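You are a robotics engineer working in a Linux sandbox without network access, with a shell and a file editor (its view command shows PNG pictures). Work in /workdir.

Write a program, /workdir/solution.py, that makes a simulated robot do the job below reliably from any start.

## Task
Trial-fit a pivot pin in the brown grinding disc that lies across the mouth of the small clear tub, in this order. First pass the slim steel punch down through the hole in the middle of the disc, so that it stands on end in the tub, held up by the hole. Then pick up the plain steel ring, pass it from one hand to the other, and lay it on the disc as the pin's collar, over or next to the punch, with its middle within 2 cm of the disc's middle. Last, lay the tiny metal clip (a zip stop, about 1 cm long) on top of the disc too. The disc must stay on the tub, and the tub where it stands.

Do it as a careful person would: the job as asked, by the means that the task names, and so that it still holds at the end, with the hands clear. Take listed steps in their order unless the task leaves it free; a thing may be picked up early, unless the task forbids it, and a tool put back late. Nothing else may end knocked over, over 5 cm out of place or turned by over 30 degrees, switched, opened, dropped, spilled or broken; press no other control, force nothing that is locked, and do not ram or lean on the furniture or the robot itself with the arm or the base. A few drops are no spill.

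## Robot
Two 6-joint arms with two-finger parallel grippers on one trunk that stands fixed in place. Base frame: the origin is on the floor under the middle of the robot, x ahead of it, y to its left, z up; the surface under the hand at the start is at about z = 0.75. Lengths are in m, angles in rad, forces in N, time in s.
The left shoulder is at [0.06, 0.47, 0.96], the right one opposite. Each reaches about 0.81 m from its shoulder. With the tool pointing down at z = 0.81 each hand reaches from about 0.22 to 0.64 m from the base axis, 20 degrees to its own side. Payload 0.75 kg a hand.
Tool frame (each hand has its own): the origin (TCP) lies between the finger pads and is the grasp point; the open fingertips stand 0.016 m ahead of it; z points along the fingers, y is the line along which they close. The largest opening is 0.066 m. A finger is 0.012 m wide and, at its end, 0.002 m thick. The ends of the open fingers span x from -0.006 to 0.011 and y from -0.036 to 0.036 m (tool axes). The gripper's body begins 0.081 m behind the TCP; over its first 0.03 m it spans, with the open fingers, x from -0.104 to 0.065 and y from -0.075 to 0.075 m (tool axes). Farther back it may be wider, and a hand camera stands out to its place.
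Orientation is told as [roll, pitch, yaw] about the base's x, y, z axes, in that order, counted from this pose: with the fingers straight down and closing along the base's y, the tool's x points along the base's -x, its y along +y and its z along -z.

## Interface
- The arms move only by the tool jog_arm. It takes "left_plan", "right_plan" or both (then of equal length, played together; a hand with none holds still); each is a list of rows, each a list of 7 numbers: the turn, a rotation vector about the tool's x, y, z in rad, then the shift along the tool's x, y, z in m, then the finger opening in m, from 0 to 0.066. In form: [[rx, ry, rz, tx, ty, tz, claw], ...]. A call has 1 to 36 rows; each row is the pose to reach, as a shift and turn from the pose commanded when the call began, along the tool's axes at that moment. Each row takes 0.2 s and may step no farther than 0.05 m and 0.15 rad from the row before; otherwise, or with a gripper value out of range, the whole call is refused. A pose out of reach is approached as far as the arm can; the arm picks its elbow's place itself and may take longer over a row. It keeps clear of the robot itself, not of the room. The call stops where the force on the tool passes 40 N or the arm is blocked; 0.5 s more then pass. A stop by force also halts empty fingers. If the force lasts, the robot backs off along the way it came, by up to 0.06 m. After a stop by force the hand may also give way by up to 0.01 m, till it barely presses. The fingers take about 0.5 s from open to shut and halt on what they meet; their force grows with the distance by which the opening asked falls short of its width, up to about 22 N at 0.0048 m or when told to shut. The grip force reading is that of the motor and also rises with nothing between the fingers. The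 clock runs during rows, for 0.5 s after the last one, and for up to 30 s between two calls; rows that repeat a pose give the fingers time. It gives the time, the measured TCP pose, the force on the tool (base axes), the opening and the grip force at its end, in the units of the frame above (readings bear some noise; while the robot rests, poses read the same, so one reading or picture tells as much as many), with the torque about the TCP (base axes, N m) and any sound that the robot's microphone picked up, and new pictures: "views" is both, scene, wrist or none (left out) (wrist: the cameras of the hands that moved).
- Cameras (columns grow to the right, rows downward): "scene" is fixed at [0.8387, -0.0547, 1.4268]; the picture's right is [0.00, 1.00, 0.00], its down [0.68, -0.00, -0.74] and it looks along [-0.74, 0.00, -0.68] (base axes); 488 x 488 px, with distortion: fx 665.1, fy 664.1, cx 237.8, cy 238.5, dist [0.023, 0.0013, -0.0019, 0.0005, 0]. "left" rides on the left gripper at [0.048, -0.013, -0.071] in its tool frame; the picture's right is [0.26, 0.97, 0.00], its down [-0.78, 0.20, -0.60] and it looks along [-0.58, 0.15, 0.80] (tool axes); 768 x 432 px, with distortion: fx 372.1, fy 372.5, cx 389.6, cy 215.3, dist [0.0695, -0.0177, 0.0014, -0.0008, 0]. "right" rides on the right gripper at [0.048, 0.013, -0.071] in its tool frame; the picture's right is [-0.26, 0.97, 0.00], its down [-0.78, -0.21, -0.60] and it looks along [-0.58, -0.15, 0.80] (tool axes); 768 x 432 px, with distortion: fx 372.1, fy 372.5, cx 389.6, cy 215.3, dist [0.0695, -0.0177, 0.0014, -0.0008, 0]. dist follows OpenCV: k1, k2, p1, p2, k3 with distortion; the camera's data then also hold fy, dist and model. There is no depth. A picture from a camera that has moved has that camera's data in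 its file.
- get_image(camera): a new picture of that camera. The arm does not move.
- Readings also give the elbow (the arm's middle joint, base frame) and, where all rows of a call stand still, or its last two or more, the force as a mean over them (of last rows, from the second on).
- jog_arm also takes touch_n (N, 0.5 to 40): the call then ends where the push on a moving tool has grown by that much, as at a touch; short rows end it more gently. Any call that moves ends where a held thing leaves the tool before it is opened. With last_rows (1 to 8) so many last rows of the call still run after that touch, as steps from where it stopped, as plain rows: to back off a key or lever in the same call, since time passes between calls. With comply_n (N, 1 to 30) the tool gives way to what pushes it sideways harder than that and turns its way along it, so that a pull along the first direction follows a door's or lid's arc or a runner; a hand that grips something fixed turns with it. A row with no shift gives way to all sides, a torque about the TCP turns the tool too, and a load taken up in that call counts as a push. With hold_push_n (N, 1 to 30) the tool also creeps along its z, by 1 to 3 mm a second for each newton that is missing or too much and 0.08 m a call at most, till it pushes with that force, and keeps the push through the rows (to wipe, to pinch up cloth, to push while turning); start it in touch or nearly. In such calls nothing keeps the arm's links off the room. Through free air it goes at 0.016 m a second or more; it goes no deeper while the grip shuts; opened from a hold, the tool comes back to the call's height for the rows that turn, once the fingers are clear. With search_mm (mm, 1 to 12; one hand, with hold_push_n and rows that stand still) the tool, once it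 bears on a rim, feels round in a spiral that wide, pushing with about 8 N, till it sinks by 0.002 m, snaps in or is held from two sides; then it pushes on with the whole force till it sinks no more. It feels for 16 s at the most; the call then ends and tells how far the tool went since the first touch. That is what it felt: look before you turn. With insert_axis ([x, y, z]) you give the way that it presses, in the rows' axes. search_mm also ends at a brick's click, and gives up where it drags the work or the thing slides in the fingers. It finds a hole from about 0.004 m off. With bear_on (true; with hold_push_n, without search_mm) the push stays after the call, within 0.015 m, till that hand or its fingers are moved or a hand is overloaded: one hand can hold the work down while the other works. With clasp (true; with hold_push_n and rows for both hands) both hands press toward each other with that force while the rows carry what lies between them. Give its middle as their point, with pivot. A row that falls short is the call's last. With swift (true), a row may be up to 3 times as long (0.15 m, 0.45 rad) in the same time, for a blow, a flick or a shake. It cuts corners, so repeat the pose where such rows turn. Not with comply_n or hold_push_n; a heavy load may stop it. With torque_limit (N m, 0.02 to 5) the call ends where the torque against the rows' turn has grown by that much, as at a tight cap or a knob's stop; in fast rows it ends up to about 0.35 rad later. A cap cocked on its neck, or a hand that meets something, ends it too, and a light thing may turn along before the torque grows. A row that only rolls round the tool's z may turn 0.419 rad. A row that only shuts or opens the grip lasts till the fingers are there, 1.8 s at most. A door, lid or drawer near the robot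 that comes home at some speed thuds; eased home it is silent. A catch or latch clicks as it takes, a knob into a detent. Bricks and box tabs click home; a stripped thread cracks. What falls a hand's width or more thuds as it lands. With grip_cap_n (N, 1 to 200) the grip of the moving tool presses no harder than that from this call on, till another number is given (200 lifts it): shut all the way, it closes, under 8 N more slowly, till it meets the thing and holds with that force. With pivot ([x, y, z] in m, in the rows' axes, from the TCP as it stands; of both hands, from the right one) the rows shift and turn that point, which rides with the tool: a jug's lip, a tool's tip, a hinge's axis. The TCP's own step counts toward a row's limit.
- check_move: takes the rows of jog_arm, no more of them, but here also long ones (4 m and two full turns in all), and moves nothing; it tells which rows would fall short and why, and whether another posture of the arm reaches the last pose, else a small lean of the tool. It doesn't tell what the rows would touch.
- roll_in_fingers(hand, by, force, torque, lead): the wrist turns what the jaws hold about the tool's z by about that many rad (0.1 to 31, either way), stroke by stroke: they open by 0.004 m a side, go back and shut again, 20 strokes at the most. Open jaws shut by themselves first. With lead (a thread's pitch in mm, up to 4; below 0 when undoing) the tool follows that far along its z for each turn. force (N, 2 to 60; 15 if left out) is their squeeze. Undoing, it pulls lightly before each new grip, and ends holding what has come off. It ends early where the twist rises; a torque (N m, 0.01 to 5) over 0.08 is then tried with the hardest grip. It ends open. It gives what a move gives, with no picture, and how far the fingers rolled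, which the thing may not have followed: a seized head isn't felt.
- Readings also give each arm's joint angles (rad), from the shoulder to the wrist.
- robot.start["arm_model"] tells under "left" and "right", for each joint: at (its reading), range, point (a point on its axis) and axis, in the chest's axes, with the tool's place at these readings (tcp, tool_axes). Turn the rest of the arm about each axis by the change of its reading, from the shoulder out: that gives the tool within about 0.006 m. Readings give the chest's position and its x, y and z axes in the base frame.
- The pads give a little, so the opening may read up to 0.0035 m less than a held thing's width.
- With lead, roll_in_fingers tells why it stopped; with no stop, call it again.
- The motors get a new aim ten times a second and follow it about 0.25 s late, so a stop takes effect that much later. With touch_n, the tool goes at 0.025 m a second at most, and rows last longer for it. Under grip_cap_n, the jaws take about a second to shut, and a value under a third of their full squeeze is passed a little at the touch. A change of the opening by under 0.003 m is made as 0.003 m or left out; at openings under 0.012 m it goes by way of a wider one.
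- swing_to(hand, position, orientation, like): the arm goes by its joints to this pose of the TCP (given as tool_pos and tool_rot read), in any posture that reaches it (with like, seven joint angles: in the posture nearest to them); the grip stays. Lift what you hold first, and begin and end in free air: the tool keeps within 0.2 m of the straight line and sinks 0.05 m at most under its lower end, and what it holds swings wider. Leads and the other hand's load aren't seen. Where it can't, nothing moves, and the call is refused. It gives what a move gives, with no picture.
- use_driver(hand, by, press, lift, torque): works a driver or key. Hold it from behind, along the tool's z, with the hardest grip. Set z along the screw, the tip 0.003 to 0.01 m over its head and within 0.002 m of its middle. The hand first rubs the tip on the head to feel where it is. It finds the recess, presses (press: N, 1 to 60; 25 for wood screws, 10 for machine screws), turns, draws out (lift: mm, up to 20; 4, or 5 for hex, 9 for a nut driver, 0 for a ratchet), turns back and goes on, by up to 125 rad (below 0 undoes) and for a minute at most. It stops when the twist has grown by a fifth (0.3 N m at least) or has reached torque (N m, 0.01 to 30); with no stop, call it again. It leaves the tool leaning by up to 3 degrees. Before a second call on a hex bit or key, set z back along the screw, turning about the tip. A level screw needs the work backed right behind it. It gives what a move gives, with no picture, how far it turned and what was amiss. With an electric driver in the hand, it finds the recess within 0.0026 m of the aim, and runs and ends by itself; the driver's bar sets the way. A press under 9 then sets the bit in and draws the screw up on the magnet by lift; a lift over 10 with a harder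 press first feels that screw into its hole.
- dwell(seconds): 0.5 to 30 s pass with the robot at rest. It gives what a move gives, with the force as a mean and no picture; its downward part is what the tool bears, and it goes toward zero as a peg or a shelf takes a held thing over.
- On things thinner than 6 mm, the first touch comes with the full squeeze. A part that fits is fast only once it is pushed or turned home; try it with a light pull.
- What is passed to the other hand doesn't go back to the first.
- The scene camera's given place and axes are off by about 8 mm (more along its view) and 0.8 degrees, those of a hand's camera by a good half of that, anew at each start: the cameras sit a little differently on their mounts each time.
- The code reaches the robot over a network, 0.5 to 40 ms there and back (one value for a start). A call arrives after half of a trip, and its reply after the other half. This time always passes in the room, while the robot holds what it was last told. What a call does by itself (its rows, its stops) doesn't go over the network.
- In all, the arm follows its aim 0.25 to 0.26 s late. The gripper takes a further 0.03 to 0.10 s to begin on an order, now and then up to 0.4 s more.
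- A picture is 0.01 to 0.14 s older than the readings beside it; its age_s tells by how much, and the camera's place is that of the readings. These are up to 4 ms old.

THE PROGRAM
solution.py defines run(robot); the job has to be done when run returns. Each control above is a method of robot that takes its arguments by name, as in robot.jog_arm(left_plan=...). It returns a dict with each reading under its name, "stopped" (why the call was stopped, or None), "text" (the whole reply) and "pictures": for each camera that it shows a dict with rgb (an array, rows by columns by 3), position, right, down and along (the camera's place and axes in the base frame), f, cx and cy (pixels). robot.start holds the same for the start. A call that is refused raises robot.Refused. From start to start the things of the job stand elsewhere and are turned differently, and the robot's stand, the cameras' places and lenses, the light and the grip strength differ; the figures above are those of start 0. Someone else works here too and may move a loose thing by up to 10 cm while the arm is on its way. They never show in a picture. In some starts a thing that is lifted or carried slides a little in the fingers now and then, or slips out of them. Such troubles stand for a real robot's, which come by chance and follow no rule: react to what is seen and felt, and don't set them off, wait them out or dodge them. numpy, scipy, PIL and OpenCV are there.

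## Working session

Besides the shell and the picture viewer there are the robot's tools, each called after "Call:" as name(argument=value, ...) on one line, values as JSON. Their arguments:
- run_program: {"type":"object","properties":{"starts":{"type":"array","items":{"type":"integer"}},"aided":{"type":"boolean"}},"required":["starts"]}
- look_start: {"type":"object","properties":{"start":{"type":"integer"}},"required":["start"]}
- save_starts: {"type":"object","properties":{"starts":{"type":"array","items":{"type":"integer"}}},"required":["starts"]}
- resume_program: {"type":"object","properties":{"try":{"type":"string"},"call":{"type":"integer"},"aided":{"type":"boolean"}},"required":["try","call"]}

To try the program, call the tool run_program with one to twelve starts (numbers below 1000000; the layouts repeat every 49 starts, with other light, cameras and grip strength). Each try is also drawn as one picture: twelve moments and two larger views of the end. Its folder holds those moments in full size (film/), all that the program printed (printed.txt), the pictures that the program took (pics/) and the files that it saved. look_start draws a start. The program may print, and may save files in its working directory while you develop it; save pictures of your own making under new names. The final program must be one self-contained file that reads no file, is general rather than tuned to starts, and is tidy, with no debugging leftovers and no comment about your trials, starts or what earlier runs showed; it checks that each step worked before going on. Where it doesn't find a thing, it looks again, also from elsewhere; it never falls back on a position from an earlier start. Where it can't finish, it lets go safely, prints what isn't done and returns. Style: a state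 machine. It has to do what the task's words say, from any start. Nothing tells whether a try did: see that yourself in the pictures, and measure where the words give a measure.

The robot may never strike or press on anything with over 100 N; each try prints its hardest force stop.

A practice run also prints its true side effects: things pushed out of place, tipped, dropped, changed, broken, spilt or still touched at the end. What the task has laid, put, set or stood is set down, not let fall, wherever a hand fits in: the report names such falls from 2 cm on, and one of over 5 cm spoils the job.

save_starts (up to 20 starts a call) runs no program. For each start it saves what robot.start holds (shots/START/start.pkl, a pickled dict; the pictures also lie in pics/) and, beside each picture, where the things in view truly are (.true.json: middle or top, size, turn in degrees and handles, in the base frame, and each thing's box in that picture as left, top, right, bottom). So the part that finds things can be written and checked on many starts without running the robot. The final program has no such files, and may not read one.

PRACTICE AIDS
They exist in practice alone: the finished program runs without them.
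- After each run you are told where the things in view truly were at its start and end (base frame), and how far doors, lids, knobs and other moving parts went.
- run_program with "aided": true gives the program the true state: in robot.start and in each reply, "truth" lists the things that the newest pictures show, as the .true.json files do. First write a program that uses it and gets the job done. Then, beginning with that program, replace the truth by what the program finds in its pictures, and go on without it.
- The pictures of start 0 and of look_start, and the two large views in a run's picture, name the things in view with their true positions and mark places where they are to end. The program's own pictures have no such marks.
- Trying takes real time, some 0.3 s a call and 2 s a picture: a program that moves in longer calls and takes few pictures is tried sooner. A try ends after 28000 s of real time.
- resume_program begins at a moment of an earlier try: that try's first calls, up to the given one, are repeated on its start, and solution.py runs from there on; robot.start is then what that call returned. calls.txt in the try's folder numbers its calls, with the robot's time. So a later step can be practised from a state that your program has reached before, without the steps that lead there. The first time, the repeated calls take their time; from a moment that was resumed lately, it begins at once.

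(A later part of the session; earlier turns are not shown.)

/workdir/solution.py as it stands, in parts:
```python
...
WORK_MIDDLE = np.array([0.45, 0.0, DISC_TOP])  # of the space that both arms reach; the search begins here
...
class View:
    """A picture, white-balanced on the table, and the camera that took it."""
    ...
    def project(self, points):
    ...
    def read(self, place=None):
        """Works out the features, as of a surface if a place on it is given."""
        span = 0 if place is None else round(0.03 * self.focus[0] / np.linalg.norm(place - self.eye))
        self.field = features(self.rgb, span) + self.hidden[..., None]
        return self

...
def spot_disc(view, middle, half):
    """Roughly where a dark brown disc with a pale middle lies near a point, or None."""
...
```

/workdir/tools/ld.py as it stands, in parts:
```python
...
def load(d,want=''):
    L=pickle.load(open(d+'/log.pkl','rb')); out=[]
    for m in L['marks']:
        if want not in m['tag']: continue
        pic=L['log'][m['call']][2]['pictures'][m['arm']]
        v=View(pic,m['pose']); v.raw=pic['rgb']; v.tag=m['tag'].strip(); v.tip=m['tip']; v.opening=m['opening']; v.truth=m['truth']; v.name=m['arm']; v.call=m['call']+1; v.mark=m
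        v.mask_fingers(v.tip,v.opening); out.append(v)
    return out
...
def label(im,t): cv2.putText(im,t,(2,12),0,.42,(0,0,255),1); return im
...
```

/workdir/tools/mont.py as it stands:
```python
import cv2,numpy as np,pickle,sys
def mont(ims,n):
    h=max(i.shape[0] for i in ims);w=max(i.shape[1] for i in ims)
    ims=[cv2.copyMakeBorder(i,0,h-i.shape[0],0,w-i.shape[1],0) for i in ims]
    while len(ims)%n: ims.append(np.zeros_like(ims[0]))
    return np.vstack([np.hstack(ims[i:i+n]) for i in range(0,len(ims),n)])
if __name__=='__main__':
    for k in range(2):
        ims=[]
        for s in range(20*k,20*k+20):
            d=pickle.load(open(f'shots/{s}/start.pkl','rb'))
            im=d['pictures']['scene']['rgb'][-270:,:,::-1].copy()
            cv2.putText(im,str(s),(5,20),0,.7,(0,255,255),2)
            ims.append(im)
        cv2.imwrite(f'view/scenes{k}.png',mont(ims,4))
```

Call:
run_program(starts=[100,105,110,120,131,138,140,142], aided=false)

```text
start 100: the program ran to its end; ended at 670 s after 257 calls; force stops 0; side effects: none; picture: runs/037_start100/film.png
truly, at the start (base frame, m): steel punch middle [0.437, 0.186, 0.754], turned 81.0 degrees; small lidded tub middle [0.499, -0.06, 0.774], turned -90.0 degrees; steel ring middle [0.598, 0.246, 0.752], turned -72.0 degrees; grinding disc middle [0.499, -0.06, 0.8], turned -90.0 degrees; zip stop middle [0.508, -0.221, 0.751], turned -122.0 degrees; lid middle [0.419, -0.47, 0.758], turned -90.0 degrees
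truly, at the end (base frame, m): steel punch middle [0.496, -0.06, 0.786], turned 174.0 degrees; small lidded tub middle [0.499, -0.06, 0.774], turned -90.0 degrees; steel ring middle [0.493, -0.06, 0.804], turned -11.0 degrees; grinding disc middle [0.499, -0.06, 0.8], turned -90.0 degrees; zip stop middle [0.5, -0.089, 0.803], turned -89.0 degrees; lid middle [0.419, -0.47, 0.758], turned -90.0 degrees; lid middle [0.569, -0.48, 0.847], turned -90.0 degrees; parts jar middle [0.569, -0.48, 0.797], turned -90.0 degrees
truly, parts that move: left lid clip turns from 0 (shut) to 100 (open) degrees: -0 at the start, -0 to -0 on the way, -0 at the end; right lid clip turns from 0 (shut) to 100 (open) degrees: -0 at the start, -0 to -0 on the way, -0 at the end
prepare
survey
fetch punch
fit punch
inspect
fetch ring
setback: the left arm was stopped: stopped in row 3 (left hand): the held thing left the tool; the commanded pose is now the measured one
recover
inspect
fetch ring
setback: the left arm was stopped: stopped in row 5 (left hand): the held thing left the tool; the commanded pose is now the measured one
recover
inspect
fetch ring
pass ring
lay ring
inspect
fetch clip
lay clip
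inspect
finish
all done

start 105: the program ran to its end; ended at 569 s after 206 calls; force stops 0; side effects: none; picture: runs/037_start105/film.png
truly, at the start (base frame, m): steel punch middle [0.445, 0.214, 0.754], turned 136.0 degrees; small lidded tub middle [0.532, -0.06, 0.774], turned -90.0 degrees; steel ring middle [0.574, 0.229, 0.752], turned 74.0 degrees; grinding disc middle [0.532, -0.06, 0.8], turned -90.0 degrees; zip stop middle [0.462, -0.245, 0.751], turned 56.0 degrees; lid middle [0.452, -0.47, 0.758], turned -90.0 degrees; lid middle [0.602, -0.48, 0.847], turned -90.0 degrees; parts jar middle [0.602, -0.48, 0.797], turned -90.0 degrees
truly, at the end (base frame, m): steel punch middle [0.531, -0.062, 0.786], turned -135.0 degrees; small lidded tub middle [0.532, -0.06, 0.774], turned -90.0 degrees; steel ring middle [0.529, -0.065, 0.804], turned 28.0 degrees; grinding disc middle [0.532, -0.06, 0.8], turned -90.0 degrees; zip stop middle [0.517, -0.086, 0.803], turned 53.0 degrees; lid middle [0.452, -0.47, 0.758], turned -90.0 degrees; lid middle [0.602, -0.48, 0.847], turned -90.0 degrees; parts jar middle [0.602, -0.48, 0.797], turned -90.0 degrees
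truly, parts that move: left lid clip turns from 0 (shut) to 100 (open) degrees: -0 at the start, -0 to -0 on the way, -0 at the end; right lid clip turns from 0 (shut) to 100 (open) degrees: -0 at the start, -0 to -0 on the way, -0 at the end
prepare
survey
fetch punch
fit punch
inspect
fetch ring
pass ring
lay ring
inspect
fetch clip
lay clip
inspect
finish
all done

start 110: the program ran to its end; ended at 523 s after 184 calls; force stops 0; side effects: none; picture: runs/037_start110/film.png
truly, at the start (base frame, m): steel punch middle [0.416, 0.164, 0.754], turned -97.0 degrees; small lidded tub middle [0.41, -0.092, 0.774], turned -90.0 degrees; steel ring middle [0.466, 0.071, 0.752], turned 38.0 degrees; grinding disc middle [0.41, -0.092, 0.8], turned -90.0 degrees; zip stop middle [0.35, -0.249, 0.751], turned -162.0 degrees; lid middle [0.48, -0.512, 0.847], turned -90.0 degrees; lid middle [0.33, -0.502, 0.758], turned -90.0 degrees; left lid clip middle [0.64, -0.37, 0.798], turned to -0.0 degrees (shut 0.0, open 100.0); parts jar middle [0.48, -0.512, 0.797], turned -90.0 degrees
truly, at the end (base frame, m): steel punch middle [0.407, -0.091, 0.786], turned 168.0 degrees; small lidded tub middle [0.41, -0.092, 0.774], turned -90.0 degrees; steel ring middle [0.405, -0.091, 0.804], turned 121.0 degrees; grinding disc middle [0.41, -0.092, 0.8], turned -90.0 degrees; zip stop middle [0.435, -0.108, 0.803], turned 136.0 degrees; lid middle [0.48, -0.512, 0.847], turned -90.0 degrees; lid middle [0.33, -0.502, 0.758], turned -90.0 degrees; parts jar middle [0.48, -0.512, 0.797], turned -90.0 degrees; lid middle [0.64, -0.457, 0.809], turned -90.0 degrees; left lid clip middle [0.64, -0.37, 0.798], turned to -0.0 degrees (shut 0.0,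 open 100.0); clip-lid box middle [0.64, -0.457, 0.78], turned -90.0 degrees; right lid clip middle [0.64, -0.544, 0.798], turned to -0.0 degrees (shut 0.0, open 100.0)
truly, parts that move: left lid clip turns from 0 (shut) to 100 (open) degrees: -0 at the start, -0 to -0 on the way, -0 at the end; right lid clip turns from 0 (shut) to 100 (open) degrees: -0 at the start, -0 to -0 on the way, -0 at the end
prepare
survey
fetch punch
fit punch
inspect
fetch ring
pass ring
lay ring
inspect
fetch clip
lay clip
inspect
finish
all done

start 120: the program ran to its end; ended at 511 s after 192 calls; force stops 0; side effects: none; picture: runs/037_start120/film.png
truly, at the start (base frame, m): steel punch middle [0.395, 0.228, 0.754], turned 64.0 degrees; small lidded tub middle [0.417, -0.06, 0.774], turned -90.0 degrees; steel ring middle [0.504, 0.191, 0.752], turned 156.0 degrees; grinding disc middle [0.417, -0.06, 0.8], turned -90.0 degrees; zip stop middle [0.373, -0.181, 0.751], turned -155.0 degrees; lid middle [0.487, -0.48, 0.847], turned -90.0 degrees; lid middle [0.337, -0.47, 0.758], turned -90.0 degrees; left lid clip middle [0.647, -0.338, 0.798], turned to -0.0 degrees (shut 0.0, open 100.0); parts jar middle [0.487, -0.48, 0.797], turned -90.0 degrees; lid middle [0.647, -0.425, 0.809], turned -90.0 degrees; clip-lid box middle [0.647, -0.425, 0.78], turned -90.0 degrees
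truly, at the end (base frame, m): steel punch middle [0.419, -0.057, 0.786], turned 40.0 degrees; small lidded tub middle [0.417, -0.06, 0.774], turned -90.0 degrees; steel ring middle [0.42, -0.057, 0.804], turned -69.0 degrees; grinding disc middle [0.417, -0.06, 0.8], turned -90.0 degrees; zip stop middle [0.391, -0.075, 0.803], turned -155.0 degrees; lid middle [0.487, -0.48, 0.847], turned -90.0 degrees; lid middle [0.337, -0.47, 0.758], turned -90.0 degrees; parts jar middle [0.487, -0.48, 0.797], turned -90.0 degrees; lid middle [0.647, -0.425, 0.809], turned -90.0 degrees; left lid clip middle [0.647, -0.338, 0.798], turned to -0.0 degrees (shut 0.0, open 100.0); clip-lid box middle [0.647, -0.425, 0.78], turned -90.0 degrees; right lid clip middle [0.647, -0.512, 0.798], turned to -0.0 degrees (shut 0.0, open 100.0)
truly, parts that move: left lid clip turns from 0 (shut) to 100 (open) degrees: -0 at the start, -0 to -0 on the way, -0 at the end; right lid clip turns from 0 (shut) to 100 (open) degrees: -0 at the start, -0 to -0 on the way, -0 at the end
prepare
survey
fetch punch
fit punch
inspect
fetch ring
pass ring
lay ring
inspect
fetch clip
lay clip
inspect
finish
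all done

start 131: the program ran to its end; ended at 547 s after 201 calls; force stops 0; side effects: none; picture: runs/037_start131/film.png
truly, at the start (base frame, m): steel punch middle [0.545, 0.13, 0.754], turned 170.0 degrees; small lidded tub middle [0.528, -0.01, 0.774], turned -90.0 degrees; steel ring middle [0.575, 0.246, 0.752], turned 98.0 degrees; grinding disc middle [0.528, -0.01, 0.8], turned -90.0 degrees; zip stop middle [0.43, -0.205, 0.751], turned -169.0 degrees; lid middle [0.448, -0.42, 0.758], turned -90.0 degrees
truly, at the end (base frame, m): steel punch middle [0.53, -0.009, 0.786], turned -4.0 degrees; small lidded tub middle [0.528, -0.01, 0.774], turned -90.0 degrees; steel ring middle [0.534, -0.007, 0.804], turned 14.0 degrees; grinding disc middle [0.528, -0.01, 0.8], turned -90.0 degrees; zip stop middle [0.502, -0.024, 0.803], turned -139.0 degrees; lid middle [0.448, -0.42, 0.758], turned -90.0 degrees; lid middle [0.598, -0.43, 0.847], turned -90.0 degrees; parts jar middle [0.598, -0.43, 0.797], turned -90.0 degrees
truly, parts that move: left lid clip turns from 0 (shut) to 100 (open) degrees: -0 at the start, -0 to -0 on the way, -0 at the end
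prepare
survey
fetch punch
fit punch
inspect
fetch ring
pass ring
lay ring
inspect
fetch clip
lay clip
inspect
finish
all done

start 138: the program ran to its end; ended at 579 s after 214 calls; force stops 0; side effects: none; picture: runs/037_start138/film.png
truly, at the start (base frame, m): steel punch middle [0.501, 0.197, 0.754], turned -75.0 degrees; small lidded tub middle [0.485, -0.06, 0.774], turned -90.0 degrees; steel ring middle [0.567, 0.118, 0.752], turned -135.0 degrees; grinding disc middle [0.485, -0.06, 0.8], turned -90.0 degrees; zip stop middle [0.652, -0.277, 0.751], turned -104.0 degrees; lid middle [0.555, -0.48, 0.847], turned -90.0 degrees; lid middle [0.405, -0.47, 0.758], turned -90.0 degrees; parts jar middle [0.555, -0.48, 0.797], turned -90.0 degrees
truly, at the end (base frame, m): steel punch middle [0.485, -0.058, 0.786], turned 89.0 degrees; small lidded tub middle [0.485, -0.06, 0.774], turned -90.0 degrees; steel ring middle [0.486, -0.055, 0.804], turned 109.0 degrees; grinding disc middle [0.485, -0.06, 0.8], turned -90.0 degrees; zip stop middle [0.471, -0.085, 0.803], turned -39.0 degrees; lid middle [0.405, -0.47, 0.758], turned -90.0 degrees; lid middle [0.555, -0.48, 0.847], turned -90.0 degrees; parts jar middle [0.555, -0.48, 0.797], turned -90.0 degrees
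truly, parts that move: left lid clip turns from 0 (shut) to 100 (open) degrees: -0 at the start, -0 to -0 on the way, -0 at the end; stapler arm turns from 0 (shut) to 9 (open) degrees: -0 at the start, -0 to -0 on the way, -0 at the end
prepare
survey
fetch punch
fit punch
inspect
fetch ring
pass ring
lay ring
inspect
fetch clip
setback: the fingers have not caught the clip: they read 0.0000 m
recover
inspect
fetch clip
lay clip
inspect
finish
all done

start 140: the program ran to its end; ended at 559 s after 193 calls; force stops 0; side effects: none; picture: runs/037_start140/film.png
truly, at the start (base frame, m): steel punch middle [0.308, 0.074, 0.754], turned -102.0 degrees; small lidded tub middle [0.41, -0.132, 0.774], turned -90.0 degrees; steel ring middle [0.436, 0.011, 0.752], turned -57.0 degrees; grinding disc middle [0.41, -0.132, 0.8], turned -90.0 degrees; zip stop middle [0.456, -0.434, 0.751], turned 73.0 degrees; lid middle [0.48, -0.552, 0.847], turned -90.0 degrees; lid middle [0.33, -0.542, 0.758], turned -90.0 degrees; left lid clip middle [0.64, -0.41, 0.798], turned to -0.0 degrees (shut 0.0, open 100.0)
truly, at the end (base frame, m): steel punch middle [0.409, -0.13, 0.786], turned 108.0 degrees; small lidded tub middle [0.41, -0.132, 0.774], turned -90.0 degrees; steel ring middle [0.408, -0.127, 0.804], turned -147.0 degrees; grinding disc middle [0.41, -0.132, 0.8], turned -90.0 degrees; zip stop middle [0.422, -0.158, 0.803], turned -48.0 degrees; lid middle [0.48, -0.552, 0.847], turned -90.0 degrees; lid middle [0.33, -0.542, 0.758], turned -90.0 degrees; parts jar middle [0.48, -0.552, 0.797], turned -90.0 degrees; left lid clip middle [0.64, -0.41, 0.798], turned to -0.0 degrees (shut 0.0, open 100.0); lid middle [0.64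, -0.497, 0.809], turned -90.0 degrees; clip-lid box middle [0.64, -0.497, 0.78], turned -90.0 degrees
truly, parts that move: left lid clip turns from 0 (shut) to 100 (open) degrees: -0 at the start, -0 to -0 on the way, -0 at the end; right lid clip turns from 0 (shut) to 100 (open) degrees: -0 at the start, -0 to -0 on the way, -0 at the end; stapler arm turns from 0 (shut) to 9 (open) degrees: -0 at the start, -0 to -0 on the way, -0 at the end
prepare
survey
fetch punch
fit punch
inspect
fetch ring
pass ring
lay ring
inspect
fetch clip
lay clip
inspect
finish
all done

start 142: the program ran to its end; ended at 807 s after 302 calls; force stops 0; side effects: none; picture: runs/037_start142/film.png
truly, at the start (base frame, m): steel punch middle [0.549, 0.159, 0.754], turned -3.0 degrees; small lidded tub middle [0.529, -0.11, 0.774], turned -90.0 degrees; steel ring middle [0.608, 0.041, 0.752], turned -143.0 degrees; grinding disc middle [0.529, -0.11, 0.8], turned -90.0 degrees; zip stop middle [0.67, -0.268, 0.751], turned -118.0 degrees; lid middle [0.449, -0.52, 0.758], turned -90.0 degrees; lid middle [0.599, -0.53, 0.847], turned -90.0 degrees
truly, at the end (base frame, m): steel punch middle [0.527, -0.108, 0.786], turned 97.0 degrees; small lidded tub middle [0.529, -0.11, 0.774], turned -90.0 degrees; steel ring middle [0.529, -0.107, 0.804], turned -26.0 degrees; grinding disc middle [0.529, -0.11, 0.8], turned -90.0 degrees; zip stop middle [0.529, -0.14, 0.803], turned -88.0 degrees; lid middle [0.449, -0.52, 0.758], turned -90.0 degrees; lid middle [0.599, -0.53, 0.847], turned -90.0 degrees; parts jar middle [0.599, -0.53, 0.797], turned -90.0 degrees
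truly, parts that move: left lid clip turns from 0 (shut) to 100 (open) degrees: -0 at the start, -0 to -0 on the way, -0 at the end; stapler arm turns from 0 (shut) to 9 (open) degrees: -0 at the start, -0 to -0 on the way, -0 at the end; right lid clip turns from 0 (shut) to 100 (open) degrees: -0 at the start, -0 to -0 on the way, -0 at the end
prepare
survey
fetch punch
put down
inspect
fetch punch
fit punch
inspect
fetch ring
rake ring
fetch ring
pass ring
lay ring
inspect
fetch clip
lay clip
inspect
finish
all done
```

```bash
cd /workdir && cat > /tmp/a.py <<'EOF'
exec(open('/workdir/tools/ld.py').read())
import json
from PIL import Image
def pic(f):
    j=json.load(open(f+'.json')); j['rgb']=np.array(Image.open(f+'.png').convert('RGB')); return j
tiles=[]
for d in sorted(glob.glob('runs/036*'))+sorted(glob.glob('runs/037*')):
    fs=[f for f in sorted(glob.glob(d+'/pics/*.png')) if 'scene' not in f]
    p=pic(fs[-1][:-4]); v=View(p); m=spot_disc(v,WORK_MIDDLE,.15); c=np.int32(v.project(m)) if m is not None else np.array([384,150])
    im=cv2.copyMakeBorder(p['rgb'][...,::-1],200,200,200,200,0)[c[1]+60:c[1]+340,c[0]+60:c[0]+340].copy()
    tiles.append(label(im,d.split('_')[1]))
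cv2.imwrite('view/ends.png',np.vstack([np.hstack(tiles[i:i+4]) for i in range(0,12,4)]))
EOF
python3 /tmp/a.py; cat src/[0-9]*.py | cmp - solution.py && echo same; grep -nE "open\(|pickle|truth|import " solution.py
```

```text
same
13:import itertools
15:import cv2
16:import numpy as np
17:from scipy import fft
18:from scipy.spatial.distance import cdist
19:from scipy.spatial.transform import Rotation
```

View /workdir/view/ends.png

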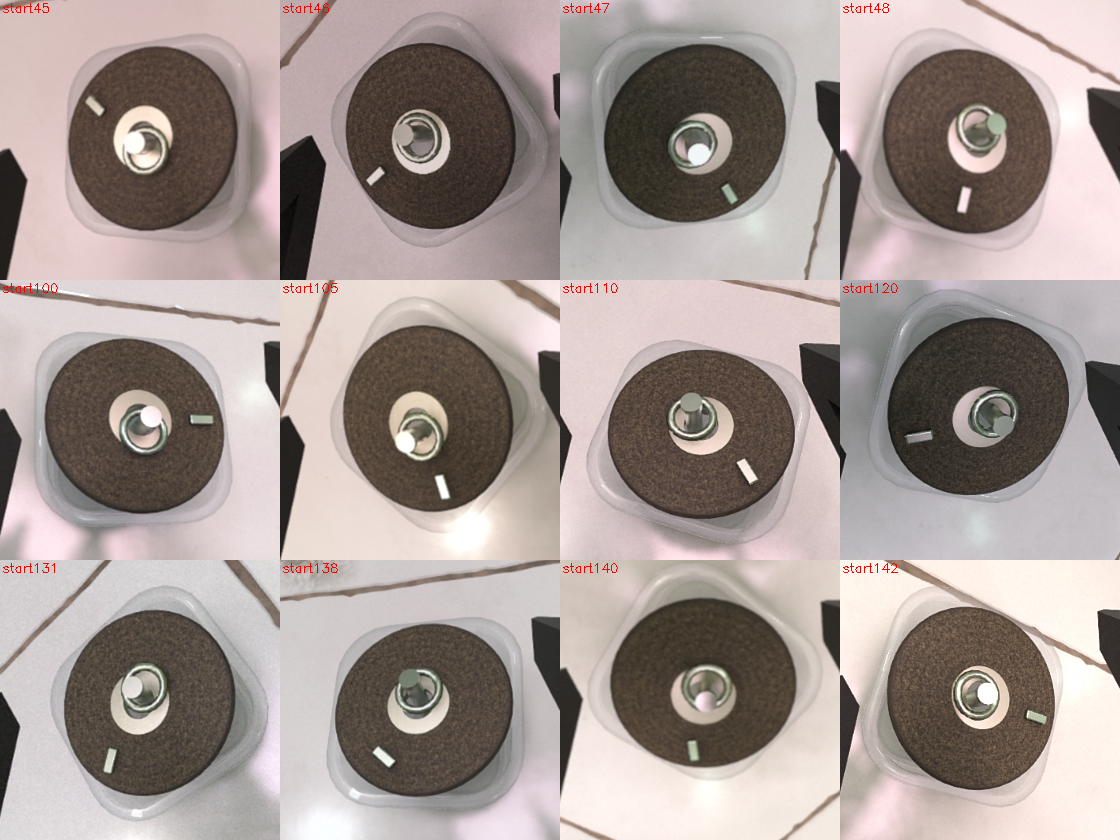

